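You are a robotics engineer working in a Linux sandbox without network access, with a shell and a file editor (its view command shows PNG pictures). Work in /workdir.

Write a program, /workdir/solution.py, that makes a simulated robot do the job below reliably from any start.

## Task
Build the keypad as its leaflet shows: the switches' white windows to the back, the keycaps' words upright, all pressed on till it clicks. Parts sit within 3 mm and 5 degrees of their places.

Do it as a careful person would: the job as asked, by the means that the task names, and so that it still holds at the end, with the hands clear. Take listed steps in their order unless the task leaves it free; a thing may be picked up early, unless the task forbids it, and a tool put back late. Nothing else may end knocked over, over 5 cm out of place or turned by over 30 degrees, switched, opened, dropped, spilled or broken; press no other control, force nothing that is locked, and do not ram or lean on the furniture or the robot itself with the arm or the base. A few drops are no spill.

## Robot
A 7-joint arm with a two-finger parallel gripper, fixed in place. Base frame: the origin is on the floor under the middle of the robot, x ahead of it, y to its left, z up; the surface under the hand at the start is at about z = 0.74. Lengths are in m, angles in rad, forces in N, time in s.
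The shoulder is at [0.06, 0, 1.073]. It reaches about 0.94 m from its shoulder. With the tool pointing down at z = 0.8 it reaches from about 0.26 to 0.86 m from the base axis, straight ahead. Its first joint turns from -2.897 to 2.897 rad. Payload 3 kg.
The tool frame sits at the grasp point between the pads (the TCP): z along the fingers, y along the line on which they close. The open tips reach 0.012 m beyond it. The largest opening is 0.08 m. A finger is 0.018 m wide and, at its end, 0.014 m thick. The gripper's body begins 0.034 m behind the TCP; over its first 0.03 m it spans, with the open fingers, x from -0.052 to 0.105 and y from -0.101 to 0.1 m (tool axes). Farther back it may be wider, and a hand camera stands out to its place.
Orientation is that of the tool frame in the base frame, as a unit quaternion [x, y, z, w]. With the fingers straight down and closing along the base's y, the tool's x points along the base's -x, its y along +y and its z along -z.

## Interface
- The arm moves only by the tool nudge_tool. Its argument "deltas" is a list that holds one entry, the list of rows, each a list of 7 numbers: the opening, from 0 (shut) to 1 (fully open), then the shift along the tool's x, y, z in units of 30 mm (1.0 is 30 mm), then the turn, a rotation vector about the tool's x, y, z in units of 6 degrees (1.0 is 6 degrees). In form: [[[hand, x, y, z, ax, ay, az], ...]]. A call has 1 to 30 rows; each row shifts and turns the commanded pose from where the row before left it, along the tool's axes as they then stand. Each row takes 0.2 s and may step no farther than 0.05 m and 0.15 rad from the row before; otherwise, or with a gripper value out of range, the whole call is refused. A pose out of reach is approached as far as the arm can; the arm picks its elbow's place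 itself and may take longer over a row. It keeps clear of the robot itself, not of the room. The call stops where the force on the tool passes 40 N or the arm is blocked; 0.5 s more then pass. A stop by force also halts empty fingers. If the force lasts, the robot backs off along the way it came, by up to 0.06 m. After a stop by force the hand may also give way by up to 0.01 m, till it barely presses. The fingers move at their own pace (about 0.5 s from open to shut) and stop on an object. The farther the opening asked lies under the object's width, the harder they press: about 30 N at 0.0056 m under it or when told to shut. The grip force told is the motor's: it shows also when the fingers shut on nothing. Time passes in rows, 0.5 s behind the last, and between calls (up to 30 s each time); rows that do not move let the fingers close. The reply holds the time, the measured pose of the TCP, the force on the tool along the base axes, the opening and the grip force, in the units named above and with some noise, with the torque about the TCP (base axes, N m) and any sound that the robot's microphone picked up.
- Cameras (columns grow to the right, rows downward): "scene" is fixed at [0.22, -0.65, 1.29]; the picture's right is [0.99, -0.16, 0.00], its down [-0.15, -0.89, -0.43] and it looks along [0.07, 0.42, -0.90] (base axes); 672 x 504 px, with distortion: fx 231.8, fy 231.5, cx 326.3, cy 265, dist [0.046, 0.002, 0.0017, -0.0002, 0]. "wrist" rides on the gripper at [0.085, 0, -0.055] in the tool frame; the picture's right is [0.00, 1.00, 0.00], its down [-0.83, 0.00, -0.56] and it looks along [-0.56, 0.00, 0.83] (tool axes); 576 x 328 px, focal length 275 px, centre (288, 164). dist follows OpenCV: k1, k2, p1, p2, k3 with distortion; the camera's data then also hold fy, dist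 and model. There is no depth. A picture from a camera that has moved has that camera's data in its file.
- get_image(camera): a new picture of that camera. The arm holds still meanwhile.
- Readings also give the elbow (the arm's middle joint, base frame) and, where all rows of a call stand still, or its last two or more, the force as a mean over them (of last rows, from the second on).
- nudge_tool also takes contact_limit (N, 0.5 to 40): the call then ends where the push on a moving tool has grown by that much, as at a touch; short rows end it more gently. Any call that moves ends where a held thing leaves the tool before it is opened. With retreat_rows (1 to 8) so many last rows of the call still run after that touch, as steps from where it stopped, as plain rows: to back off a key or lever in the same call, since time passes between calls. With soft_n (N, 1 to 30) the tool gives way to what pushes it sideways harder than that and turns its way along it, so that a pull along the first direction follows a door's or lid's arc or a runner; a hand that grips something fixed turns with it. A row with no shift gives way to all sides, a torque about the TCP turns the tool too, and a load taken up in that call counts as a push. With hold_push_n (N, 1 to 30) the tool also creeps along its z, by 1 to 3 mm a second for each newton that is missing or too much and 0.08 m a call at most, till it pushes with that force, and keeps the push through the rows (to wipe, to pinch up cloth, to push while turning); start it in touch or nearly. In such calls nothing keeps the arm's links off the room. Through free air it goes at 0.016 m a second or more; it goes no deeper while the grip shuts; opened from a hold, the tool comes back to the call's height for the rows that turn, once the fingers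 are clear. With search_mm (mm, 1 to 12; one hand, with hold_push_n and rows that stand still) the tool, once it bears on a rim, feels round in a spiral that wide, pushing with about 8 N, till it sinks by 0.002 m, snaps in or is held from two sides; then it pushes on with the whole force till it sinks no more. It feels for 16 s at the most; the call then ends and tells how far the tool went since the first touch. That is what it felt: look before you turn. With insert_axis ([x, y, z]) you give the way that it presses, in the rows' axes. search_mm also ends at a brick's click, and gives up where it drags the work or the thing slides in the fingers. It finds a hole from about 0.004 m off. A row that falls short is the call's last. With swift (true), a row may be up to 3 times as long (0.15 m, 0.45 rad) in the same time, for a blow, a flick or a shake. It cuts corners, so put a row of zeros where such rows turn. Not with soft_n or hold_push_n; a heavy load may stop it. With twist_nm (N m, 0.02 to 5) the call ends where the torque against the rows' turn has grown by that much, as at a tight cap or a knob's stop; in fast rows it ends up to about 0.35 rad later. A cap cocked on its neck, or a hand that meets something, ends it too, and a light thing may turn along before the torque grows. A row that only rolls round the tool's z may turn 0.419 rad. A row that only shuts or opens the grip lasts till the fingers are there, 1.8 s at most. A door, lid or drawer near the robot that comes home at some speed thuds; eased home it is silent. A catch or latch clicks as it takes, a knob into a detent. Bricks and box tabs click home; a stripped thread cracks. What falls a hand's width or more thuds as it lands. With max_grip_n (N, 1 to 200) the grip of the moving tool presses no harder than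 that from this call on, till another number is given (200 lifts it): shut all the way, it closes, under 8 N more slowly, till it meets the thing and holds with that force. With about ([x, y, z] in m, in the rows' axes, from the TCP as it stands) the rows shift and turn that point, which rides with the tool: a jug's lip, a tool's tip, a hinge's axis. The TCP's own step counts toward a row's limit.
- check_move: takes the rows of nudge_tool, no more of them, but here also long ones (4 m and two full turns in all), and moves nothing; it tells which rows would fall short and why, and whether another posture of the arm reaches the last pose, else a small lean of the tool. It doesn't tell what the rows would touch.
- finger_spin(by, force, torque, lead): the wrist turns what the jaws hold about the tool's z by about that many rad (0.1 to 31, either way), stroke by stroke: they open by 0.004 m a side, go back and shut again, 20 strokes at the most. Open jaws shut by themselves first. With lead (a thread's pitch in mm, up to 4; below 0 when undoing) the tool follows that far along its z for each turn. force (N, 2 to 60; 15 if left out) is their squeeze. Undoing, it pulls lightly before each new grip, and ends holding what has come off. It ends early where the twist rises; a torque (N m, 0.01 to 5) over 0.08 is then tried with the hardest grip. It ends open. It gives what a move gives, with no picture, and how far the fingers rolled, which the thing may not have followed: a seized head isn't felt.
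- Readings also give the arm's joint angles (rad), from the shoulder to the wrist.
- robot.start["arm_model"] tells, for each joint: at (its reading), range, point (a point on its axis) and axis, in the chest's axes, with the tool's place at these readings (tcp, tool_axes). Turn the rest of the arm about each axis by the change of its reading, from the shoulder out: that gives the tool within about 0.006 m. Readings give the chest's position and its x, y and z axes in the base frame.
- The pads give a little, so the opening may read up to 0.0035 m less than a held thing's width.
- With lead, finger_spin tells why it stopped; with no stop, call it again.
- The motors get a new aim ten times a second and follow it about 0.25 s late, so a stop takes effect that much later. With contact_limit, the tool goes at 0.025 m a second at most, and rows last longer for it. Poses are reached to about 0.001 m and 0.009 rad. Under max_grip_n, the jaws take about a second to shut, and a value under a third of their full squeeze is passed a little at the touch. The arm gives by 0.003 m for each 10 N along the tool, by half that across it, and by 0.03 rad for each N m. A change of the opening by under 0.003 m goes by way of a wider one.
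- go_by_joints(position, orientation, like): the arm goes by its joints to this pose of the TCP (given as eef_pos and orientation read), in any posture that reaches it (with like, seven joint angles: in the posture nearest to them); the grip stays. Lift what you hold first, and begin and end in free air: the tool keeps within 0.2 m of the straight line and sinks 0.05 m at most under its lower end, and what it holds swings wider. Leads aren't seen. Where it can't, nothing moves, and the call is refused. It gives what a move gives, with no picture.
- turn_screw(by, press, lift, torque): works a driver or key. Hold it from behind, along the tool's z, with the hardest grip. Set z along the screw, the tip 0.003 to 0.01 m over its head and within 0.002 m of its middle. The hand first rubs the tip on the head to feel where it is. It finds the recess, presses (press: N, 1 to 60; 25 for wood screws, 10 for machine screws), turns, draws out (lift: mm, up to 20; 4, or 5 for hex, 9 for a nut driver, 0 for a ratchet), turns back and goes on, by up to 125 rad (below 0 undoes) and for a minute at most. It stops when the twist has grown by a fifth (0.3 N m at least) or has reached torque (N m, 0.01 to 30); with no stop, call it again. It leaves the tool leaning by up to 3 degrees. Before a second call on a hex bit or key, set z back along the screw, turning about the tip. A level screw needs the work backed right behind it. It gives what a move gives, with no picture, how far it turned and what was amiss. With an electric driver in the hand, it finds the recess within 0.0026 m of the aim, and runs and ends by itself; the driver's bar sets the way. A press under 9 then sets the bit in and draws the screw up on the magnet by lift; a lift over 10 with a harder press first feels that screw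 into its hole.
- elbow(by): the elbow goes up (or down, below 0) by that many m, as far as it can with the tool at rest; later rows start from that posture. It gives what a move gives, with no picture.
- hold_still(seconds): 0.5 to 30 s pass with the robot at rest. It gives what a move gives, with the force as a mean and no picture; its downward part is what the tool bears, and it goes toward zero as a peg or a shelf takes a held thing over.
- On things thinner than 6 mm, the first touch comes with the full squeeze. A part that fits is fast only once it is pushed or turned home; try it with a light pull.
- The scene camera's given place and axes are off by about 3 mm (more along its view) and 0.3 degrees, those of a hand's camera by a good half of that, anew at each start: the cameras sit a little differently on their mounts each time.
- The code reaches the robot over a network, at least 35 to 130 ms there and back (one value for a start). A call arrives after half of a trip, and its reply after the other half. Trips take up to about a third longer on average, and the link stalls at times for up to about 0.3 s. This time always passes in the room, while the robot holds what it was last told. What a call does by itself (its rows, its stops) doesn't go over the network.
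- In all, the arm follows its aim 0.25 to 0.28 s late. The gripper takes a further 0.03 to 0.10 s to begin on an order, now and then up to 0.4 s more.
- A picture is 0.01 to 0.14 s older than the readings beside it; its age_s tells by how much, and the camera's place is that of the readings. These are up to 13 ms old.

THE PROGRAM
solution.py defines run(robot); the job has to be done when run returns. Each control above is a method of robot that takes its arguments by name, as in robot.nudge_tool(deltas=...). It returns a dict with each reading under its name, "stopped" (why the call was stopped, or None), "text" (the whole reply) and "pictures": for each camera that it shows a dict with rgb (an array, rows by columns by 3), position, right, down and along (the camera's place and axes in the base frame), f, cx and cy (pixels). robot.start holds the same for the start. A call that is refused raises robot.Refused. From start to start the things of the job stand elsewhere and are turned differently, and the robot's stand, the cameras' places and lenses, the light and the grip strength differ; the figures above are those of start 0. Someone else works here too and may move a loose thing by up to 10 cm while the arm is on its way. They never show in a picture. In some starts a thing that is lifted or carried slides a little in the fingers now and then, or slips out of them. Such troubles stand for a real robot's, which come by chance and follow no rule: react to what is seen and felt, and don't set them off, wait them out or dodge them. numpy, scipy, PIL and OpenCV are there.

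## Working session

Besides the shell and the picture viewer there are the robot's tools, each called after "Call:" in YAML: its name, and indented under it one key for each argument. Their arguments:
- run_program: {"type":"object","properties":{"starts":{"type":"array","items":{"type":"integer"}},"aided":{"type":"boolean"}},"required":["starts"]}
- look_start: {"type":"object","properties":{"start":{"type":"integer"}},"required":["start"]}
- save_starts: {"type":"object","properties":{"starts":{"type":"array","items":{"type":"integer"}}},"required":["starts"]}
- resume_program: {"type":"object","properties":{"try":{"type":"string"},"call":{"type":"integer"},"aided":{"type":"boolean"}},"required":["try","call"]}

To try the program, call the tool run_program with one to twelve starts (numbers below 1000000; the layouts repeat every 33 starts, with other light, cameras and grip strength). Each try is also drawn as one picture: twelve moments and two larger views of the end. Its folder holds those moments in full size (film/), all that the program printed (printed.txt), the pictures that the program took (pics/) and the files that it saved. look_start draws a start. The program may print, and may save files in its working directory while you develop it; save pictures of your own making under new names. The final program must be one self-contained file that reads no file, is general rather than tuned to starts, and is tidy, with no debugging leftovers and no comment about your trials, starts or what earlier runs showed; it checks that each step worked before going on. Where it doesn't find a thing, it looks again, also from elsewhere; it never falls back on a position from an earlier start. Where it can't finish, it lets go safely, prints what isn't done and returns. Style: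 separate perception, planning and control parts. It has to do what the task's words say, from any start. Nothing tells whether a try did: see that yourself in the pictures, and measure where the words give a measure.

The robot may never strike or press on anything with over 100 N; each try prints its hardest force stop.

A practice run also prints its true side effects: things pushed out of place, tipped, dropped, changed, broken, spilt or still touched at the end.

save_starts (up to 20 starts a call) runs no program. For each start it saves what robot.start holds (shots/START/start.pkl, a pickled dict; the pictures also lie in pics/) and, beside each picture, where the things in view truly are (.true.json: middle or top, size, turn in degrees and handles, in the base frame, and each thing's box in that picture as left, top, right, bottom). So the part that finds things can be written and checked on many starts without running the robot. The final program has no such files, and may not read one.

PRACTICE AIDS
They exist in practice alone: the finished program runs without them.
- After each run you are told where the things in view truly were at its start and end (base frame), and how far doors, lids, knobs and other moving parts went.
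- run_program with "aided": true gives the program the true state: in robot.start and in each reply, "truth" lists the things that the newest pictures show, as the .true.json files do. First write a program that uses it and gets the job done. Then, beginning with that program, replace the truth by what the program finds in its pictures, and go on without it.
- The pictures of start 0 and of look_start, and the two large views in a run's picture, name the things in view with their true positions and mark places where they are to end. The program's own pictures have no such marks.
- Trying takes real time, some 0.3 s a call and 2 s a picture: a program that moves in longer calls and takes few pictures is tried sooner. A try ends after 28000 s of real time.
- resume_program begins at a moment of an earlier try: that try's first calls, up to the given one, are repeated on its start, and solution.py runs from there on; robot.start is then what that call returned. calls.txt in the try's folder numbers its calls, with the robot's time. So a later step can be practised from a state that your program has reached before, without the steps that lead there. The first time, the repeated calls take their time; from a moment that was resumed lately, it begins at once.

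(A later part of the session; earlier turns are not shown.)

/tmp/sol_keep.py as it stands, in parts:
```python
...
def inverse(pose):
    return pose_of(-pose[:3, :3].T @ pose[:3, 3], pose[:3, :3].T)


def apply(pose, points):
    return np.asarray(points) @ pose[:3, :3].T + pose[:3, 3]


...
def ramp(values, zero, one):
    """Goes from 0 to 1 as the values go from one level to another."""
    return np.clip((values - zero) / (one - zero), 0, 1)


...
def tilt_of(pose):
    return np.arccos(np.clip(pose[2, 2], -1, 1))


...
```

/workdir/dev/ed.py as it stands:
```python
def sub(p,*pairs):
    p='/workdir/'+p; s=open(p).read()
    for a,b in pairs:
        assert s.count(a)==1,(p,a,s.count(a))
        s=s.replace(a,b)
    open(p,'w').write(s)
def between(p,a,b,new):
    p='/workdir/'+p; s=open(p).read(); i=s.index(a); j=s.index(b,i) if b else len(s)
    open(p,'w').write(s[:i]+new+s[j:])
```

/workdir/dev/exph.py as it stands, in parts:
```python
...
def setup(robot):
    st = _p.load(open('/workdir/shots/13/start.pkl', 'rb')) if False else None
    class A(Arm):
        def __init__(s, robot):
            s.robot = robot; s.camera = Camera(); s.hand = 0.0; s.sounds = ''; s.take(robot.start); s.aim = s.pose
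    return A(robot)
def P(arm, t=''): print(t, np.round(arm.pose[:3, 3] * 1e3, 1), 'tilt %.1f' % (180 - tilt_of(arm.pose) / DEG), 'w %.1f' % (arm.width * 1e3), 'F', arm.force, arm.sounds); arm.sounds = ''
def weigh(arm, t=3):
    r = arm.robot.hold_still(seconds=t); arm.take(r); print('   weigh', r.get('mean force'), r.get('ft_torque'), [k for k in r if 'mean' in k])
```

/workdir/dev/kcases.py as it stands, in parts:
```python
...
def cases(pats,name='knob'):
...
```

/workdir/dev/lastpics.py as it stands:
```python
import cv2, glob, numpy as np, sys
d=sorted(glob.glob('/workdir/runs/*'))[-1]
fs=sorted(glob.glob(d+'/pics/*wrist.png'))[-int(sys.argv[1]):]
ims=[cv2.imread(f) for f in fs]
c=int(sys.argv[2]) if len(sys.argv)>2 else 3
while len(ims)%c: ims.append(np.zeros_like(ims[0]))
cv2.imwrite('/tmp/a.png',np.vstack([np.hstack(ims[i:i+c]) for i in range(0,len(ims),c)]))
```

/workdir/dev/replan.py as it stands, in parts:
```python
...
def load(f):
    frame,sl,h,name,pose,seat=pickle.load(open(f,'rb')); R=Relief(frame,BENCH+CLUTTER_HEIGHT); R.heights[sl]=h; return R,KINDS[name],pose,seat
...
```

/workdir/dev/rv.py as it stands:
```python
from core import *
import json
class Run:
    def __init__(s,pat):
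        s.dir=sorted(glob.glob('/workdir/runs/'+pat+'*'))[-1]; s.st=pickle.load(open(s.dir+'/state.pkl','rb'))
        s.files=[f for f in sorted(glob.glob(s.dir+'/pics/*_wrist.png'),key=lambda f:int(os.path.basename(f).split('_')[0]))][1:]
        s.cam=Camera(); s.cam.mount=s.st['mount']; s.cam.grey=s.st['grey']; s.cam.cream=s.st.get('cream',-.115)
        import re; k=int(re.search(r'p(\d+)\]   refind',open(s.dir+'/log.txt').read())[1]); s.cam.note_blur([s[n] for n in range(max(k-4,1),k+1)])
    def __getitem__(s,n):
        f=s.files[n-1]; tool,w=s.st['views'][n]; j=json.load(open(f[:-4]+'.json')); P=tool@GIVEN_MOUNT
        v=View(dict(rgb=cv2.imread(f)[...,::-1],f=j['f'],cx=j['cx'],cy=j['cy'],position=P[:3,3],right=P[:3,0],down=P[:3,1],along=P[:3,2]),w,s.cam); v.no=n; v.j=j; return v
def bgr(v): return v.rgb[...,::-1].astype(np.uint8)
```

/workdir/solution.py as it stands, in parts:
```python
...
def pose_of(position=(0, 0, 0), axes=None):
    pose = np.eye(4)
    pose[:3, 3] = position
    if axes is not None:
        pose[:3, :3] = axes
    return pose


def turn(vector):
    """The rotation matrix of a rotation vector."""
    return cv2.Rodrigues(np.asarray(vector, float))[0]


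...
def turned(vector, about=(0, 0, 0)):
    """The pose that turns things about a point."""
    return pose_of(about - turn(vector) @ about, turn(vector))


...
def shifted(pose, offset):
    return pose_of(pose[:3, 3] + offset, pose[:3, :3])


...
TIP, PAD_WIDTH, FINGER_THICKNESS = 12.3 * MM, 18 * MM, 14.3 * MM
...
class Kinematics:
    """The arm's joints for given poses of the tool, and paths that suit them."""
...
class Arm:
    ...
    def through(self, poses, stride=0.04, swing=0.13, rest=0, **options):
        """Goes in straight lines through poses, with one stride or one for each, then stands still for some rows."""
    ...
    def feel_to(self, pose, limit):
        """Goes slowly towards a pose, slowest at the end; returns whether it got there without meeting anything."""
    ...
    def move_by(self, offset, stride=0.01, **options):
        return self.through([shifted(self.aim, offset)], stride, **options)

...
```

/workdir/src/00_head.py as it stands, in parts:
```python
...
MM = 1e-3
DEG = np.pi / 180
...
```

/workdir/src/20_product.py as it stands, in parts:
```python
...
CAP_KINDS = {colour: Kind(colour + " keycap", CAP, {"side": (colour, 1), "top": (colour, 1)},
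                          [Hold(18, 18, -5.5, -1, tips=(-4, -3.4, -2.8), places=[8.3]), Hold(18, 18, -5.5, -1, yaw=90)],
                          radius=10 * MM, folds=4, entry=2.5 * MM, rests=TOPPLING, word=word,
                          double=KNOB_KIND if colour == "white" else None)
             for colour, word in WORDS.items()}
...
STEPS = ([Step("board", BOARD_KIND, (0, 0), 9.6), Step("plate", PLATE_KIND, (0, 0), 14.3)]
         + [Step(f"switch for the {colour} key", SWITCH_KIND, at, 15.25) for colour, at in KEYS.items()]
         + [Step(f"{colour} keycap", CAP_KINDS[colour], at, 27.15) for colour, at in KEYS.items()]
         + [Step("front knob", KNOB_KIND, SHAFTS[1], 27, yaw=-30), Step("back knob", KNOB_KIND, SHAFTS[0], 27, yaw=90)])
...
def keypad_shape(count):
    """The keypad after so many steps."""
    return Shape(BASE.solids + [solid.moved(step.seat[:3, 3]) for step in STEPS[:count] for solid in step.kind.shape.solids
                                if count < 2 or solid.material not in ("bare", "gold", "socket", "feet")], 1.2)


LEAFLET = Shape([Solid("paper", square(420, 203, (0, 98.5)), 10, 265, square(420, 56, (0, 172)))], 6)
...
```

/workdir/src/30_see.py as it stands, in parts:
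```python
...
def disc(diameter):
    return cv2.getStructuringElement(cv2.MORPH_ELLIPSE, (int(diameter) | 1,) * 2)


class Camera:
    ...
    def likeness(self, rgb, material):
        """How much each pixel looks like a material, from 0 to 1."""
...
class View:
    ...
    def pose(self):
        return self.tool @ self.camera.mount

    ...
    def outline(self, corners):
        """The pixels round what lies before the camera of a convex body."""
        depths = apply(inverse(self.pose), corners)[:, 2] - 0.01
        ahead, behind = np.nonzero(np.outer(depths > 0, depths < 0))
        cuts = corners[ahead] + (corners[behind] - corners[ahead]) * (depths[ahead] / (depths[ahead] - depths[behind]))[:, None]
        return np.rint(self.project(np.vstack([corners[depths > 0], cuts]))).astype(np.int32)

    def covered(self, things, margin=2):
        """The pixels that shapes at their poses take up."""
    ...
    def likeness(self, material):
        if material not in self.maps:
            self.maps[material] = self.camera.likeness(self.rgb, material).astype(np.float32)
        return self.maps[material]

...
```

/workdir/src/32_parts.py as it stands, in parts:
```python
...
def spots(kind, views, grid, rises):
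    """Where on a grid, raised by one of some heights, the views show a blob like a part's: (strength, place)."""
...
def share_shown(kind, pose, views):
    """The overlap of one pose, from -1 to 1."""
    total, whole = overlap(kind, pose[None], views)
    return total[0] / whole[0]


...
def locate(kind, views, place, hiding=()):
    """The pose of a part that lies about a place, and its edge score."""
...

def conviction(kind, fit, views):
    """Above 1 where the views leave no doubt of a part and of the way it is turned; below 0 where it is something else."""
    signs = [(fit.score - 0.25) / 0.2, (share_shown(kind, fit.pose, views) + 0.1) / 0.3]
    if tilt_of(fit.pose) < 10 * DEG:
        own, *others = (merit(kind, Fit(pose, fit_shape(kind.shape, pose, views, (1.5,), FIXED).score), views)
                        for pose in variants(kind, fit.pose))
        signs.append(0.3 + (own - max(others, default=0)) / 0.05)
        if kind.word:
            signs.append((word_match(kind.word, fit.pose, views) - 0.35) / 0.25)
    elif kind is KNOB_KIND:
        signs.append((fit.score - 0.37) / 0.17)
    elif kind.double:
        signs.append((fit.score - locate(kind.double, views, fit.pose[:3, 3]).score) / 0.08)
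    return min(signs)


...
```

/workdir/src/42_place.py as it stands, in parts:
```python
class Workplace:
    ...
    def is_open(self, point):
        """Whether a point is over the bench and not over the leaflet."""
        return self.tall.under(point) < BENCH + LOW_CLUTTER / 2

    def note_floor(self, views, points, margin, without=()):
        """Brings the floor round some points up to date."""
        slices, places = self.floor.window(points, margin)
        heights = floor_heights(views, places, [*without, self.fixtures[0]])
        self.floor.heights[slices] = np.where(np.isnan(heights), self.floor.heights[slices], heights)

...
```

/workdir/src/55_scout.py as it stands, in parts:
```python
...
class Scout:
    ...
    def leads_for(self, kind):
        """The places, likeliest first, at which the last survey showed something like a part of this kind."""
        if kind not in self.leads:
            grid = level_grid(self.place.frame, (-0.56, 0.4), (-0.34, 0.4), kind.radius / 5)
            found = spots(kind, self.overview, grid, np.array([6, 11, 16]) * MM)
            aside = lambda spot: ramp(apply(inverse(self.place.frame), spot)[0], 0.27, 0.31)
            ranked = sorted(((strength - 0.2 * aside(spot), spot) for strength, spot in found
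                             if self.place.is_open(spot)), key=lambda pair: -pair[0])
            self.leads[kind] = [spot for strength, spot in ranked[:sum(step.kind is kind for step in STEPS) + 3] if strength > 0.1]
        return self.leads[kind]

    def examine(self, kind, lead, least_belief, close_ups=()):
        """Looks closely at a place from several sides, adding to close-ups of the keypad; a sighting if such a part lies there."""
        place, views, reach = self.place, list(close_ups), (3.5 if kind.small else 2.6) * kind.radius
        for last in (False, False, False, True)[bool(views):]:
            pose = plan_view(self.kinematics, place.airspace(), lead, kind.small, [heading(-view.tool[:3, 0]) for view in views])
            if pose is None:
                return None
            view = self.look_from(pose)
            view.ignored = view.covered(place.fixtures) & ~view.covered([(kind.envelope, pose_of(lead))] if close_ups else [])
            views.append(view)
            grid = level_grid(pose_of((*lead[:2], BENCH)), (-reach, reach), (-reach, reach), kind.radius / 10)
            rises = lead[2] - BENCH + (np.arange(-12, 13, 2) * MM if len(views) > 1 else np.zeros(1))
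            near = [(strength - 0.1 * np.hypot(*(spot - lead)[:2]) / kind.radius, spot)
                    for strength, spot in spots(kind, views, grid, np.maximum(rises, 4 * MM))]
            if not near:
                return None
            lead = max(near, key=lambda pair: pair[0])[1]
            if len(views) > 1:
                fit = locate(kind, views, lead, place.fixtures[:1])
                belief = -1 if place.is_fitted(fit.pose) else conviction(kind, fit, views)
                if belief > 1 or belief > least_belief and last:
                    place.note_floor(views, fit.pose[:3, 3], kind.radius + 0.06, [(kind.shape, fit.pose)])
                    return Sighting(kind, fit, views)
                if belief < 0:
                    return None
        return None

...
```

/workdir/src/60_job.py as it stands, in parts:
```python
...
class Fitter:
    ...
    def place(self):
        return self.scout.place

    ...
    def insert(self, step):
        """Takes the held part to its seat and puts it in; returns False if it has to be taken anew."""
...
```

View /tmp/a.png

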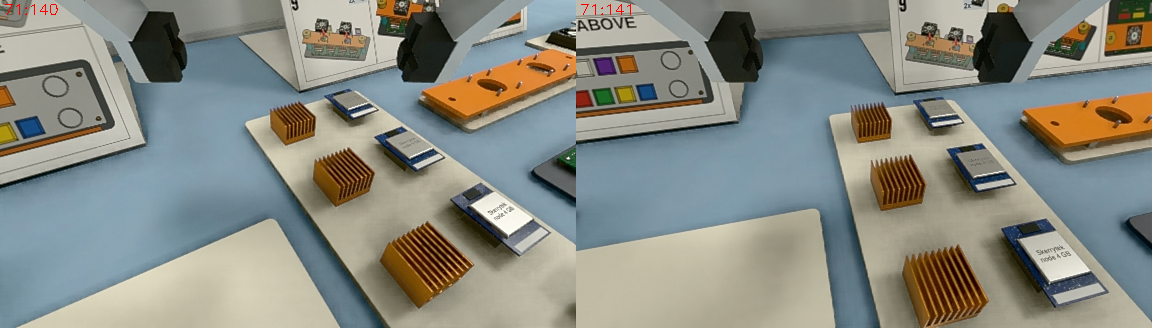

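```bash
cd /workdir/dev; cat > creg.py <<'E'
from kcases import *
from multiprocessing import Pool
def feats(kind,pose,vs):
    r=[];s=[]
    for v in vs:
        own=v.covered([(kind.shape,pose)],0); inner=cv2.erode(np.uint8(own&v.clear),disc(5))>0
        ring=v.covered([(kind.shape,pose)],7)&~v.covered([(kind.shape,pose)],3)&v.clear&~v.ignored
        g=np.hypot(*np.gradient(np.log(v.rgb.mean(2)+30)))
        if inner.sum()>20: r.append(np.median(g[inner])*v.camera.blur)
        if ring.sum()>20: s.append(v.likeness(list(kind.looks.values())[0][0])[ring].mean())
    return np.mean(r),np.mean(s)
def one(c):
    kind=c['kind']=next(s.kind for s in STEPS if s.kind.name==c['name'])
    R=Run(c['run']); vs=[R[n] for n in c['views']]; kp,done=R.st['kp'][c['views'][-1]]
    fx=[(keypad_shape(done),kp),(LEAFLET,R.st['leaflet'])]
    for v in vs: v.ignored=v.covered(fx)
    f=locate(kind,vs,c['pos'],fx[:1]); b=conviction(kind,f,vs); c.pop('kind')
    return dict(c,new=b,pose=f.pose,edge=f.score,ov=share_shown(kind,f.pose,vs),f=feats(kind,f.pose,vs),local=apply(inverse(R.st['frame']),f.pose[:3,3]))
if __name__=='__main__':
    C=[dict(c,name=n) for n in [k.name for k in CAP_KINDS.values()]+['switch'] for c in cases(sys.argv[1:],n) if not c['stray'] and c['belief']>-0.2 and (c['tilt']>10 and n!='switch' or not c['picked'] or c['tilt']>100)]
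    print(len(C),flush=True)
    with Pool(2) as p: O=p.map(one,C,chunksize=2)
    pickle.dump(O,open('/tmp/creg.pkl','wb'))
E
OMP_NUM_THREADS=1 timeout 570 python creg.py '036_*' '039_*' '035_*'; python - <<'E'
from core import *
O=pickle.load(open('/tmp/creg.pkl','rb'))
for name in ('cap','switch'):
    g=[o for o in O if o['picked'] and name in o['name']]
    print(name,len(g),'rough',np.percentile([o['f'][0] for o in g],[0,50,90,100])*100,'ring',np.percentile([o['f'][1] for o in g],[0,50,90,100]),'new',np.percentile([o['new'] for o in g],[0,10,50]))
    for o in O:
        if not o['picked'] and name in o['name'] and o['new']>0.3: print(' ',o['run'],o['name'][:6],o['views'],'%.2f'%o['new'],'rough %.1f ring %.2f'%(o['f'][0]*100,o['f'][1]),(o['local'][:2]*1e3).round(),'tilt %.0f'%(tilt_of(o['pose'])/DEG))
E
```

```text
110
cap 11 rough [1.09 2.14 2.75 5.04] ring [0.   0.   0.01 0.01] new [1.56 1.67 2.15]
  036_start71 red ke (95, 96) 1.88 rough 5.2 ring 0.00 [161. 206.] tilt 0
  036_start72 red ke (90, 91, 92, 93) 0.38 rough 14.9 ring 0.29 [332.  61.] tilt 0
  036_start72 red ke (94, 95, 96, 97) 1.29 rough 32.2 ring 0.25 [333. 139.] tilt 62
  036_start72 red ke (100, 101, 102, 103) 0.55 rough 33.2 ring 0.09 [336. 209.] tilt 0
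  036_start73 red ke (99, 100) 2.13 rough 4.4 ring 0.00 [159. 196.] tilt 0
  036_start80 red ke (107, 108) 1.50 rough 5.2 ring 0.00 [262. 260.] tilt 0
  036_start80 red ke (109, 110) 2.05 rough 4.4 ring 0.00 [257. 245.] tilt 0
  036_start80 red ke (111, 112) 2.02 rough 4.3 ring 0.00 [251. 229.] tilt 0
  039_start71 red ke (94, 95) 2.00 rough 5.8 ring 0.00 [161. 206.] tilt 0
  039_start88 red ke (99, 100) 2.14 rough 2.8 ring 0.00 [121.  92.] tilt 29
  039_start77 white  (106, 107) 1.53 rough 4.2 ring 0.00 [224.  98.] tilt 0
  039_start85 white  (101, 102) 2.00 rough 7.2 ring 0.00 [145. 315.] tilt 0
  039_start85 white  (114, 115) 1.92 rough 5.6 ring 0.00 [146. 315.] tilt 0
  039_start85 white  (126, 127) 1.81 rough 5.9 ring 0.00 [145. 315.] tilt 0
  039_start85 white  (141, 142) 2.08 rough 5.6 ring 0.00 [145. 314.] tilt 0
  039_start85 white  (153, 154) 2.05 rough 5.6 ring 0.00 [145. 315.] tilt 0
  039_start85 white  (165, 166) 2.02 rough 5.9 ring 0.00 [145. 315.] tilt 0
  039_start85 white  (177, 178) 2.16 rough 5.7 ring 0.00 [145. 315.] tilt 0
  039_start85 white  (192, 193) 1.94 rough 7.1 ring 0.00 [145. 315.] tilt 0
  039_start85 white  (206, 207) 2.03 rough 5.6 ring 0.00 [145. 315.] tilt 0
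  039_start85 white  (220, 221) 1.88 rough 5.4 ring 0.00 [145. 315.] tilt 0
  036_start77 green  (127, 128) 1.40 rough 4.2 ring 0.00 [  95. -163.] tilt 0
  036_start77 green  (138, 139) 1.40 rough 4.1 ring 0.00 [  94. -163.] tilt 0
  036_start77 green  (149, 150) 1.42 rough 3.9 ring 0.00 [  94. -163.] tilt 0
  036_start77 green  (160, 161) 1.42 rough 4.0 ring 0.00 [  94. -163.] tilt 0
  036_start77 green  (171, 172) 1.31 rough 3.9 ring 0.00 [  94. -163.] tilt 0
  036_start77 green  (182, 183) 1.34 rough 4.2 ring 0.00 [  94. -163.] tilt 0
  036_start77 green  (193, 194) 1.45 rough 4.2 ring 0.00 [  95. -163.] tilt 0
  036_start77 green  (204, 205) 1.43 rough 3.8 ring 0.00 [  94. -163.] tilt 0
  036_start77 green  (215, 216) 1.29 rough 4.1 ring 0.00 [  94. -163.] tilt 0
  036_start77 green  (227, 228) 1.31 rough 3.8 ring 0.00 [  95. -163.] tilt 0
  039_start81 green  (170, 171, 172) 1.15 rough 5.3 ring 0.00 [253. 241.] tilt 0
  039_start86 purple (143, 144) 1.85 rough 4.8 ring 0.00 [256. 146.] tilt 0
  039_start89 purple (128, 129) 2.22 rough 4.6 ring 0.00 [180. -49.] tilt 22
  035_start87 purple (196, 197) 1.44 rough 6.8 ring 0.00 [212. 176.] tilt 0
  036_start76 orange (149, 150) 1.44 rough 2.2 ring 0.00 [ 194. -196.] tilt 0
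  036_start76 orange (162, 163) 1.42 rough 2.2 ring 0.00 [ 194. -195.] tilt 0
  036_start76 orange (174, 175) 1.41 rough 2.2 ring 0.00 [ 194. -195.] tilt 0
  036_start76 orange (186, 187) 1.62 rough 2.3 ring 0.00 [ 194. -195.] tilt 0
  036_start76 orange (199, 200) 1.60 rough 2.3 ring 0.00 [ 194. -195.] tilt 0
  036_start76 orange (211, 212) 1.64 rough 2.2 ring 0.00 [ 194. -195.] tilt 0
  039_start71 orange (140, 141) 1.59 rough 29.0 ring 0.36 [322. 187.] tilt 163
  036_start73 blue k (156, 157) 2.07 rough 3.7 ring 0.00 [246.  72.] tilt 0
  036_start73 blue k (167, 168) 2.10 rough 1.1 ring 0.01 [281.   5.] tilt 179
  036_start73 blue k (178, 179) 1.39 rough 1.1 ring 0.00 [281.   4.] tilt 164
  036_start76 blue k (230, 231) 2.12 rough 3.1 ring 0.00 [128. -97.] tilt 0
switch 15 rough [ 5.1   6.54  8.14 11.74] ring [0.   0.   0.01 0.19] new [1.45 1.68 2.13]
  036_start76 switch (61, 62) 2.16 rough 11.1 ring 0.14 [-197.    2.] tilt 32
  036_start76 switch (79, 80) 2.11 rough 10.4 ring 0.14 [-197.    2.] tilt 32
  036_start77 switch (60, 61) 1.99 rough 8.0 ring 0.09 [-113.   96.] tilt 0
  036_start80 switch (44, 45) 2.68 rough 7.0 ring 0.00 [-156.  -81.] tilt 0
  039_start79 switch (89, 90) 1.94 rough 7.2 ring 0.00 [-95. -77.] tilt 142
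  039_start79 switch (105, 106, 107, 108) 0.64 rough 4.7 ring 0.00 [-332.   -0.] tilt 87
  039_start79 switch (112, 113, 114, 115) 0.89 rough 7.0 ring 0.00 [-329.   -1.] tilt 77
  039_start79 switch (153, 154, 155, 156) 0.98 rough 5.7 ring 0.00 [-329.   -1.] tilt 83
  039_start79 switch (185, 186, 187, 188) 0.84 rough 5.2 ring 0.00 [-329.   -1.] tilt 77
  039_start79 switch (200, 201, 202, 203) 0.87 rough 5.8 ring 0.00 [-329.   -1.] tilt 80
  039_start79 switch (212, 213, 214, 215) 0.77 rough 5.7 ring 0.00 [-329.   -1.] tilt 81
  039_start79 switch (225, 226, 227, 228) 0.80 rough 5.3 ring 0.00 [-329.   -1.] tilt 82
  039_start79 switch (242, 243) 0.54 rough 2.8 ring 0.36 [  67. -351.] tilt 115
  039_start79 switch (260, 261, 262, 263) 0.84 rough 5.2 ring 0.00 [-329.   -1.] tilt 80
  039_start79 switch (276, 277, 278, 279) 0.67 rough 5.8 ring 0.00 [-329.   -1.] tilt 82
  039_start79 switch (290, 291, 292, 293) 1.02 rough 6.2 ring 0.00 [-330.   -1.] tilt 78
  039_start79 switch (304, 305, 306, 307) 0.83 rough 5.6 ring 0.00 [-329.   -1.] tilt 81
  039_start79 switch (337, 338, 339, 340) 0.64 rough 5.4 ring 0.00 [-329.   -1.] tilt 80
  039_start79 switch (351, 352, 353, 354) 0.86 rough 6.0 ring 0.00 [-329.   -1.] tilt 79
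  039_start79 switch (368, 369, 370, 371) 0.62 rough 6.2 ring 0.00 [-329.   -1.] tilt 82
  039_start79 switch (381, 382, 383, 384) 0.74 rough 5.9 ring 0.00 [-329.   -1.] tilt 83
  039_start81 switch (74, 75) 2.76 rough 10.4 ring 0.00 [-107.  231.] tilt 0
  039_start81 switch (95, 96) 2.39 rough 8.3 ring 0.00 [-138. -181.] tilt 0
  039_start89 switch (52, 53) 2.15 rough 6.0 ring 0.08 [-177.   59.] tilt 146
  035_start87 switch (54, 55) 2.49 rough 7.9 ring 0.06 [108.  47.] tilt 0
```

```bash
cd /workdir; cat > /tmp/e.py <<'E'
import sys; sys.path.insert(0,'/workdir/dev')
from ed import *
sub('src/32_parts.py',
('''def conviction(kind''','''def roughness(shape, pose, views):
    """By what share the brightness typically changes from pixel to pixel within a shape's outline."""
    slopes = [np.hypot(*np.gradient(np.log(view.rgb.mean(2) + 30)))[cv2.erode(np.uint8(view.covered([(shape, pose)], 0)), disc(5)) > 0]
              for view in views]
    return np.median(np.concatenate([*slopes, [0]])) * views[0].camera.blur


def conviction(kind'''),
('''    if tilt_of(fit.pose) < 10 * DEG:
        own''','''    if kind.word:
        signs.append((0.135 - roughness(kind.shape, fit.pose, views)) / 0.045)
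    if tilt_of(fit.pose) < 10 * DEG:
        own'''))
sub('src/42_place.py',
('''    def note_floor(self''','''    def is_aside(self, point):
        """Whether a point is so far to the right that what lies there may belong to the next workplace."""
        return apply(inverse(self.frame), point)[0] > 0.3

    def note_floor(self'''))
sub('src/55_scout.py',
('''            aside = lambda spot: ramp(apply(inverse(self.place.frame), spot)[0], 0.27, 0.31)
            ranked = sorted(((strength - 0.2 * aside(spot), spot) for strength, spot in found
                             if self.place.is_open(spot)), key=lambda pair: -pair[0])
            self.leads[kind] = [spot for strength, spot in ranked[:sum(step.kind is kind for step in STEPS) + 3] if strength > 0.1]
''','''            leads = [spot for strength, spot in found if strength > 0.1 and self.place.is_open(spot)]
            self.leads[kind] = sorted(leads, key=self.place.is_aside)[:sum(step.kind is kind for step in STEPS) + 4]
'''),
('''            found = spots(kind, self.overview, grid, np.array([6, 11, 16]) * MM)
''','''            found = spots(kind, self.overview, grid, np.array([6, 11, 16]) * MM)
'''),
('belief > least_belief and last:','belief > least_belief and last and not place.is_aside(lead):'))
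E
python /tmp/e.py; grep -h -B3 -A3 "passed its" runs/039_start88/log.txt | cut -c1-260 | head -12; grep -B8 "do not hold the board" runs/039_start66/log.txt | cut -c1-200 | head -14; grep -h "left the tool" runs/03[5-9]_*/log.txt | wc -l
```

```text
[ 408  769s p87]    HEARD snap [0.5755, -0.2132, 0.7799]
[ 408  769s p87]   creep 0.2,-0.1,1.4(-0,-0,1.3) 0.2,-0.2,1.1(0,-0,2.2) -0.1,-0.6,0.3(-0,-1,2.0)
[ 408  769s p87]   let go [ 575.5 -213.2  779.9] yaw 89.6 tilt 180.0 F [-0.76  0.24  2.  ]
[ 409  770s p87]    stopped stopped in row 1: the force on the tool passed its limit at 40 N (the readings are from after the stop); the c [0.5753, -0.2133, 0.779] [0.7, -0.2, -0.4]
[ 414  778s p89]   fit follow_keypad [88, 89] score 0.60 moved [-0.06  0.01  0.   -0.    0.   -0.13]
[ 414  778s p89]   fit fit_at_seat [88, 89] score 0.88 moved [ 0.14 -0.03  0.85 -1.35  0.2  -0.09]
[ 414  778s p89]   seated switch for the orange key 0.8 ov 0.77 kp [ 560.1 -205.4  752. ] yaw -90.2 tilt 0.0
[  48  112s p17]    stopped stopped in row 9: the force on the tool changed by as much as was asked; the commanded pose now lies on the ro [-0.0064, -0.5249, 0.7562] [0.9, 0.7, 0.7]
[  51  122s p17]   let go [  -8.2 -524.5  762.2] yaw -134.7 tilt 179.5 F [0.1 0.9 0.7]
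[  57  135s p19]   seen board [18, 19] [ -15.5 -532.9  742.8] yaw -134.6 tilt 1.5 edge 0.80 ov 0.82  belief 2.76
[  57  135s p19]   grasp MOUNTS hold 0 r 0.529 twist 143 lean 2 pitch 0 askew 0 open 7.0 tip [-12.  -2.]
[  60  149s p20]   fit pick [20] score 0.76 moved [-0.02  0.13  0.64  0.1  -0.13  0.01]
[  60  149s p20]   share 0.75
[  60  149s p20]   fit pick [18, 19, 20] score 0.76 moved [-0.09  0.08  0.36  0.1   0.02  0.03]
[  64  157s p20]    stopped stopped in row 5: the held thing left the tool; the commanded pose is now the measured one [-0.0079, -0.5241, 0.778] [0.3, 0.7, 0.1]
[  64  157s p20] MISHAP the fingers do not hold the board as they should [-0.0079, -0.5241, 0.778] w 0.0173 q [-2.246, 0.574, 0.487, 2.229, -0.559, 0.478, -2.11]
23
```

```bash
cd /workdir; awk '/STEP plate/{exit} 1' runs/039_start79/log.txt | grep -E "WEIGHT|let go|seen|grasp|stopped|HEARD|FORCE|MISHAP|picked" | sed 's/stopped stopped in row//; s/the force on the tool changed by as much as was asked; the commanded pose now lies on the ro*/touch/' | cut -c1-140 | head -50; cat dev/exph.py; cat dev/exp1.py
```

```text
[  34   61s p16]   seen board [15, 16] [ 753.1 -159.5  760.1] yaw 115.8 tilt 3.3 edge 0.60 ov 0.93  belief 1.76
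[  34   61s p16]   grasp MOUNTS hold 0 r 0.690 twist 126 lean 3 pitch 0 askew 0 open 7.0 tip [36.  -3.2]
[  41   80s p17]   picked w 56.8 off [-0.17  0.   -0.03]
[  42   91s p17]   WEIGHT 0.75
[  45  102s p17]     8: touch [0.3938, 0.0099, 0.7587] [0.9, 0.4, -1.0]
[  46  103s p17]     1: touch [0.3936, 0.0098, 0.7585] [-0.5, -0.3, 1.7]
[  48  111s p17]   let go [395.1  10.1 765. ] yaw 74.5 tilt 179.8 F [-0.7  0.4 -1.2]
[  55  126s p19]   seen board [18, 19] [403.6  45.9 748.9] yaw -105.5 tilt 3.7 edge 0.59 ov 0.61  belief 1.72
[  55  126s p19]   grasp MOUNTS hold 0 r 0.334 twist 73 lean 4 pitch 0 askew 0 open 7.0 tip [36.  -3.2]
[  62  145s p20]   picked w 57.0 off [0.44 0.   0.11]
[  63  155s p20]   WEIGHT 0.67
[  65  160s p20]     2: touch [0.5009, -0.1004, 0.7667] [-0.7, -0.7, 1.6]
[  67  168s p20]   let go [ 501.7 -100.1  772.1] yaw 179.7 tilt 179.6 F [-0.7  0.  -0.5]
[  73  177s p22]   seen board [21, 22] [538.2 -95.2 757.3] yaw 176.0 tilt 14.5 edge 0.59 ov 0.73  belief 1.68
[  73  177s p22]   grasp MOUNTS hold 0 r 0.452 twist 188 lean 15 pitch 0 askew 0 open 7.0 tip [36.  -3.2]
[  81  199s p23]   picked w 57.0 off [-0.37  0.    0.06]
[  82  210s p23]   WEIGHT 0.64
[  85  221s p23]     2: touch [0.4579, -0.4257, 0.7676] [-0.1, 0.3, -0.4]
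[  86  222s p23]     4: touch [0.458, -0.4265, 0.7652] [-0.6, 0.7, -0.5]
[  87  224s p23]     5: touch [0.4573, -0.4246, 0.7613] [0.0, 0.5, -1.1]
[  88  225s p23]     4: touch [0.457, -0.4259, 0.7601] [-0.6, 0.2, 0.3]
[  89  226s p23]     4: touch [0.4577, -0.426, 0.7602] [0.1, 0.0, 0.6]
[  91  234s p23]   let go [ 457.4 -425.6  764.9] yaw 104.5 tilt 180.0 F [-0.3 -0.1 -0.8]
[  98  246s p25]   seen board [24, 25] [ 448.  -389.2  757.4] yaw -75.4 tilt 17.5 edge 0.63 ov 0.62  belief 1.89
[  98  246s p25]   grasp MOUNTS hold 0 r 0.579 twist -28 lean 18 pitch 0 askew 0 open 7.0 tip [36.  -3.2]
[ 105  261s p26]   picked w 57.0 off [ 0.01  0.   -0.56]
[ 106  272s p26]   WEIGHT 0.68
[ 108  277s p26]     5: touch [0.476, -0.4224, 0.76] [-0.3, 0.3, -0.3]
[ 109  279s p26]     6: touch [0.4759, -0.4219, 0.7594] [-0.2, -0.2, -0.7]
[ 111  287s p26]   let go [ 474.8 -421.2  766.1] yaw 135.0 tilt 179.9 F [-0.8  0.6  0. ]
[ 117  295s p28]   seen board [27, 28] [ 447.3 -395.6  750.9] yaw -45.7 tilt 7.0 edge 0.66 ov 0.75  belief 2.03
[ 117  295s p28]   grasp MOUNTS hold 0 r 0.589 twist 0 lean 7 pitch 0 askew 0 open 7.0 tip [36.  -3.2]
[ 126  313s p29]   picked w 56.8 off [ 0.06  0.   -0.1 ]
[ 127  324s p29]   WEIGHT 0.50
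[ 127  324s p29] MISHAP there is no free place for the board [0.4696, -0.422, 0.7869] w 0.0568 q [-0.997, 0.583, 0.178, 2.1, -0.003, 0.407, 
[ 130  333s p29]   let go [441.9 -60.6 753.9] yaw 89.7 tilt 179.6 F [-0.5 -0.4 -0.5]
[ 152  374s p39]   seen board [38, 39] [441.8 -25.  743.5] yaw -90.6 tilt 1.5 edge 0.59 ov 0.90  belief 1.72
[ 152  374s p39]   grasp MOUNTS hold 0 r 0.383 twist 93 lean 2 pitch 0 askew 0 open 7.0 tip [ 0. -2.]
[ 161  395s p40]   picked w 56.9 off [0.16 0.   0.4 ]
[ 162  405s p40]   WEIGHT 0.40
[ 188  437s p41]   let go [ 560.4 -205.9  772.1] yaw -90.4 tilt 179.5 F [-2.52  1.01  7.68]

import pickle as _p
def setup(robot):
    st = _p.load(open('/workdir/shots/13/start.pkl', 'rb')) if False else None
    class A(Arm):
        def __init__(s, robot):
            s.robot = robot; s.camera = Camera(); s.hand = 0.0; s.sounds = ''; s.take(robot.start); s.aim = s.pose
    return A(robot)
def P(arm, t=''): print(t, np.round(arm.pose[:3, 3] * 1e3, 1), 'tilt %.1f' % (180 - tilt_of(arm.pose) / DEG), 'w %.1f' % (arm.width * 1e3), 'F', arm.force, arm.sounds); arm.sounds = ''
def weigh(arm, t=3):
    r = arm.robot.hold_still(seconds=t); arm.take(r); print('   weigh', r.get('mean force'), r.get('ft_torque'), [k for k in r if 'mean' in k])
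def run(robot):
    arm = setup(robot); P(arm)
    D = turn(Z * 74.5 * DEG) @ turn(X * np.pi)
    spot = pose_of((0.395, 0.010, 0.785), D)
    arm.through([shifted(arm.aim, 0.05 * Z), shifted(spot, 0.07 * Z), spot], 0.02, rest=2); P(arm)
    pivot = np.array([0.111, 0, TIP - 0.0016])
    for k in range(14):
        arm.feel_to(shifted(spot, -0.029 * Z), 2); z = arm.pose[2, 3]
        levers = [arm.aim @ turned(Y * -a * DEG, pivot) for a in np.linspace(0, 32, 9)]
        arm.through(levers, swing=0.04, rest=2); f = arm.force
        if k % 3 == 0: robot.get_image(camera='wrist')
        arm.through([shifted(p, 6 * MM * Z) for p in levers[::-1]] + [spot], swing=0.04, rest=2)
        w = arm.weigh(); print(k, 'z %.1f' % (z * 1e3), f, 'w %.2f' % w, 'width %.1f' % (arm.width * 1e3))
        if w < 0.52: break
    robot.get_image(camera='wrist')
```

```bash
cd /workdir; cat > dev/exp1.py <<'E'
def run(robot):
    arm = setup(robot); P(arm)
    D = turn(Z * 74.5 * DEG) @ turn(X * np.pi)
    spot = pose_of((0.395, 0.010, 0.785), D)
    arm.through([shifted(arm.aim, 0.05 * Z), shifted(spot, 0.07 * Z), spot], 0.02, rest=2); P(arm)
    pivot = np.array([0.111, 0, TIP - 0.0016])
    low = shifted(spot, -0.029 * Z)
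    for k, (pitch, roll) in enumerate([(20, 30), (20, -30), (20, 40), (20, -40)]):
        up = low @ turned(Y * -pitch * DEG, pivot)
        arm.through([shifted(up, 0.02 * Z)], swing=0.06); arm.feel_to(up, 3)
        levers = [up @ turned(X * a * DEG, pivot) for a in np.linspace(0, roll, 9)]
        levers = [shifted(p, 0.029 * abs(p[2, 1]) * Z) for p in levers]
        ok = arm.through(levers, swing=0.03, rest=2); P(arm, 'rolled %d %s' % (roll, ok))
        robot.get_image(camera='wrist')
        arm.through([shifted(p, 6 * MM * Z) for p in levers[::-1]] + [spot], swing=0.05, rest=2)
        w = arm.weigh(); print(k, 'w %.2f' % w, 'width %.1f' % (arm.width * 1e3))
        robot.get_image(camera='wrist')
        if w < 0.52: break
E
cat src/*.py dev/exph.py dev/exp1.py > solution.py
```

```text
(no output)
```

Call:
resume_program:
  try: "039_start79"
  call: 42

```text
start 79: the program ran to its end; ended at 206 s after 29 calls; force stops 0; side effects: kp board is still touched; picture: runs/051_start79/film.png
truly, at the start (base frame, m): keypad board middle [0.753, -0.159, 0.768], turned 116.0 degrees; switch plate middle [0.759, -0.204, 0.754], turned -90.0 degrees; key switch middle [0.681, -0.359, 0.755], turned 96.0 degrees; red keycap middle [0.747, -0.391, 0.745], turned 117.0 degrees; key switch middle [0.502, -0.096, 0.749], turned 105.0 degrees; green keycap middle [0.618, -0.399, 0.751], turned -33.0 degrees; key switch middle [0.442, -0.113, 0.749], turned 160.0 degrees; yellow keycap middle [0.45, -0.26, 0.745], turned -162.0 degrees; key switch middle [0.671, -0.083, 0.748], turned 33.0 degrees; blue keycap middle [0.528, -0.444, 0.75], turned -154.0 degrees; key switch middle [0.715, -0.031, 0.755], turned -93.0 degrees; white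 keycap middle [0.478, -0.159, 0.745], turned 89.0 degrees; key switch middle [0.647, 0.101, 0.749], turned 57.0 degrees; purple keycap middle [0.352, -0.367, 0.745], turned -172.0 degrees; key switch middle [0.6, 0.152, 0.749], turned 14.0 degrees; orange keycap middle [0.401, -0.227, 0.745], turned 110.0 degrees
truly, at the end (base frame, m): keypad board middle [0.403, 0.04, 0.795], turned -105.0 degrees; switch plate middle [0.431, 0.075, 0.796], turned 42.0 degrees; key switch middle [0.681, -0.359, 0.755], turned 96.0 degrees; red keycap middle [0.747, -0.391, 0.745], turned 117.0 degrees; key switch middle [0.502, -0.096, 0.749], turned 105.0 degrees; green keycap middle [0.618, -0.399, 0.751], turned -33.0 degrees; key switch middle [0.442, -0.113, 0.749], turned 160.0 degrees; yellow keycap middle [0.45, -0.26, 0.745], turned -162.0 degrees; key switch middle [0.671, -0.083, 0.748], turned 33.0 degrees; blue keycap middle [0.528, -0.444, 0.75], turned -154.0 degrees; white keycap middle [0.478, -0.159, 0.745], turned 89.0 degrees; purple keycap middle [0.352, -0.367, 0.745], turned -172.0 degrees; orange keycap middle [0.401, -0.227, 0.745], turned 110.0 degrees; knurled knob middle [0.482, -0.362, 0.748], turned -89.0 degrees; knurled knob middle [0.573, -0.392, 0.754], turned 136.0 degrees; switch rack middle [0.654, -0.005, 0.746], turned -90.0 degrees
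 [ 738.5 -127.3  796. ] tilt 3.3 w 56.9 F [ 0.02 -0.02 -0.75] 
 [395.1   9.4 786.4] tilt 0.5 w 56.9 F [-0.03  0.01 -1.25] 
rolled 30 True [403.2  17.7 805.3] tilt 35.6 w 57.1 F [-0.09 -0.34  0.25] 
0 w 0.79 width 57.1
rolled -30 True [392.5  21.2 806.4] tilt 35.3 w 57.1 F [-0.05 -0.03 -0.43] 
1 w 0.67 width 57.1
rolled 40 True [404.5  16.5 807.8] tilt 44.2 w 57.1 F [ 0.11  0.02 -0.68] 
2 w 0.66 width 57.1
rolled -40 True [391.5  19.8 808.6] tilt 43.9 w 57.1 F [-0.38 -0.13 -0.47] 
3 w 0.75 width 57.1
```

```bash
cd /workdir; python dev/lastpics.py 8; ls runs/051_start79/film | head -20
```

```text
00_80s.png
01_91s.png
02_97s.png
03_108s.png
04_114s.png
05_124s.png
06_152s.png
07_162s.png
08_179s.png
09_190s.png
10_206s.png
11_206s.png
```

View /tmp/a.png

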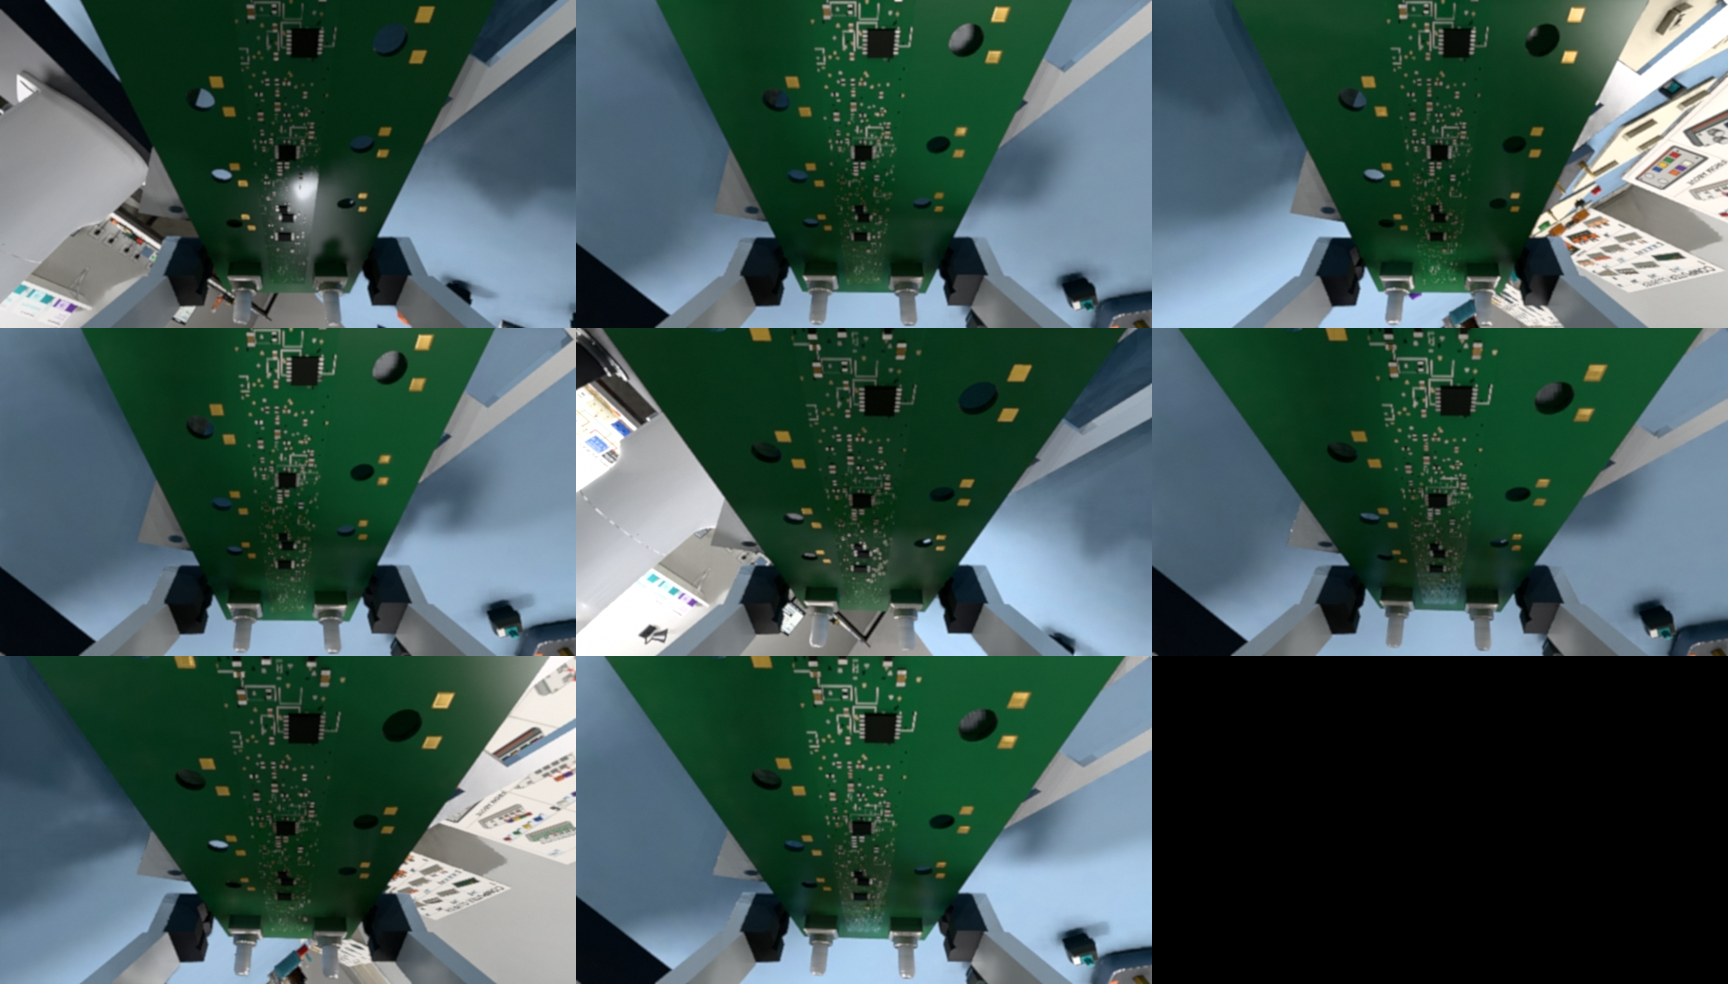

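```bash
cd /workdir; cat > dev/exp1.py <<'E'
def run(robot):
    arm = setup(robot); P(arm)
    K = Kinematics(_p.load(open('/workdir/shots/13/start.pkl', 'rb'))) if False else None
    D = turn(Z * 74.5 * DEG) @ turn(X * np.pi)
    spot = pose_of((0.42, 0.03, 0.93), D)
    arm.through([shifted(arm.aim, 0.1 * Z), spot], 0.02, rest=2); P(arm)
    steep = spot @ turned(Y * -72 * DEG)
    arm.through([steep], swing=0.06, rest=2); P(arm); print(arm.joints)
    robot.get_image(camera='wrist')
    arm.feel_to(shifted(steep, -0.09 * Z), 2); P(arm, 'touch')
    way = steep[:3, 0]
    for k in range(40):
        arm.move_by(way * (1.0 if arm.force @ -way < 15 else 0.2) * MM, rest=2)
        if k % 3 == 0: P(arm, str(k))
        if k % 12 == 0: robot.get_image(camera='wrist')
    robot.get_image(camera='wrist')
    arm.through([steep], 0.01, rest=2)
    w = arm.weigh(); print('w %.2f' % w, 'width %.1f' % (arm.width * 1e3))
    robot.get_image(camera='wrist')
E
cat src/*.py dev/exph.py dev/exp1.py > solution.py
```

```text
(no output)
```

Call:
resume_program:
  try: "039_start79"
  call: 42

```text
start 79: the program ran to its end; ended at 169 s after 54 calls; force stops 0; side effects: kp board is still touched; picture: runs/052_start79/film.png
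truly, at the start (base frame, m): keypad board middle [0.753, -0.159, 0.768], turned 116.0 degrees; switch plate middle [0.759, -0.204, 0.754], turned -90.0 degrees; key switch middle [0.681, -0.359, 0.755], turned 96.0 degrees; red keycap middle [0.747, -0.391, 0.745], turned 117.0 degrees; key switch middle [0.502, -0.096, 0.749], turned 105.0 degrees; green keycap middle [0.618, -0.399, 0.751], turned -33.0 degrees; key switch middle [0.442, -0.113, 0.749], turned 160.0 degrees; yellow keycap middle [0.45, -0.26, 0.745], turned -162.0 degrees; key switch middle [0.671, -0.083, 0.748], turned 33.0 degrees; blue keycap middle [0.528, -0.444, 0.75], turned -154.0 degrees; key switch middle [0.715, -0.031, 0.755], turned -93.0 degrees; white keycap middle [0.478, -0.159, 0.745], turned 89.0 degrees; key switch middle [0.647, 0.101, 0.749], turned 57.0 degrees; purple keycap middle [0.352, -0.367, 0.745], turned -172.0 degrees; key switch middle [0.6, 0.152, 0.749], turned 14.0 degrees; orange keycap middle [0.401, -0.227, 0.745], turned 110.0 degrees
truly, at the end (base frame, m): keypad board middle [0.425, 0.049, 0.907], turned -106.0 degrees; switch plate middle [0.447, 0.063, 0.87], turned 34.0 degrees; key switch middle [0.681, -0.359, 0.755], turned 96.0 degrees; red keycap middle [0.747, -0.391, 0.745], turned 117.0 degrees; key switch middle [0.502, -0.096, 0.749], turned 105.0 degrees; green keycap middle [0.618, -0.399, 0.751], turned -33.0 degrees; key switch middle [0.442, -0.113, 0.749], turned 160.0 degrees; yellow keycap middle [0.45, -0.26, 0.745], turned -162.0 degrees; key switch middle [0.671, -0.083, 0.748], turned 33.0 degrees; blue keycap middle [0.528, -0.444, 0.75], turned -154.0 degrees; white keycap middle [0.478, -0.159, 0.745], turned 89.0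 degrees; purple keycap middle [0.352, -0.367, 0.745], turned -172.0 degrees; orange keycap middle [0.401, -0.227, 0.745], turned 110.0 degrees; knurled knob middle [0.482, -0.362, 0.748], turned -89.0 degrees; knurled knob middle [0.573, -0.392, 0.754], turned 136.0 degrees; switch rack middle [0.654, -0.005, 0.746], turned -90.0 degrees
 [ 738.5 -127.3  796. ] tilt 3.3 w 56.9 F [ 0.02 -0.02 -0.75] 
 [420.9  30.  931.4] tilt 0.2 w 56.9 F [-0.51  0.18 -0.76] 
 [420.2  28.6 931.8] tilt 71.9 w 56.9 F [ 0.01 -0.24 -0.66] 
[-0.679  0.682  1.23   2.295 -1.045  2.084 -3.229]
touch [419.8  29.2 888.7] tilt 71.7 w 56.9 F [ 0.5  0.1 -0.1] 
0 [419.5  29.6 888.7] tilt 71.6 w 56.9 F [ 0.13  0.21 -1.04] 
3 [419.8  30.6 885.8] tilt 71.6 w 56.9 F [ 0.25 -0.22  0.16] 
6 [420.3  31.2 882.2] tilt 71.6 w 56.9 F [-0.05  0.25 -0.09] 
9 [420.3  32.5 878.9] tilt 71.6 w 56.9 F [ 0.09 -0.38  0.06] 
12 [420.2  34.1 876.8] tilt 71.6 w 56.9 F [0.08 0.14 0.28] 
15 [421.   34.1 873.9] tilt 72.0 w 56.9 F [ 0.05 -0.1   1.06] 
18 [421.2  36.  870.5] tilt 72.1 w 56.9 F [-0.31  0.23  0.08] 
21 [421.3  36.2 867.8] tilt 72.0 w 56.9 F [-0.26 -0.19 -0.03] 
24 [422.   37.5 865.4] tilt 72.1 w 56.9 F [-0.11  0.11 -0.19] 
27 [422.8  38.  862.6] tilt 72.1 w 56.9 F [ 0.    0.34 -0.71] 
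30 [422.7  39.1 859.2] tilt 72.1 w 56.9 F [ 0.1   0.2  -0.42] 
33 [423.  41. 856.] tilt 72.1 w 56.9 F [-0.03 -0.2  -0.21] 
36 [423.5  40.4 853.4] tilt 72.1 w 56.9 F [ 0.14  0.05 -0.42] 
39 [423.2  41.8 851. ] tilt 72.1 w 56.9 F [ 0.21 -0.12 -0.6 ] 
w 0.73 width 56.9
```

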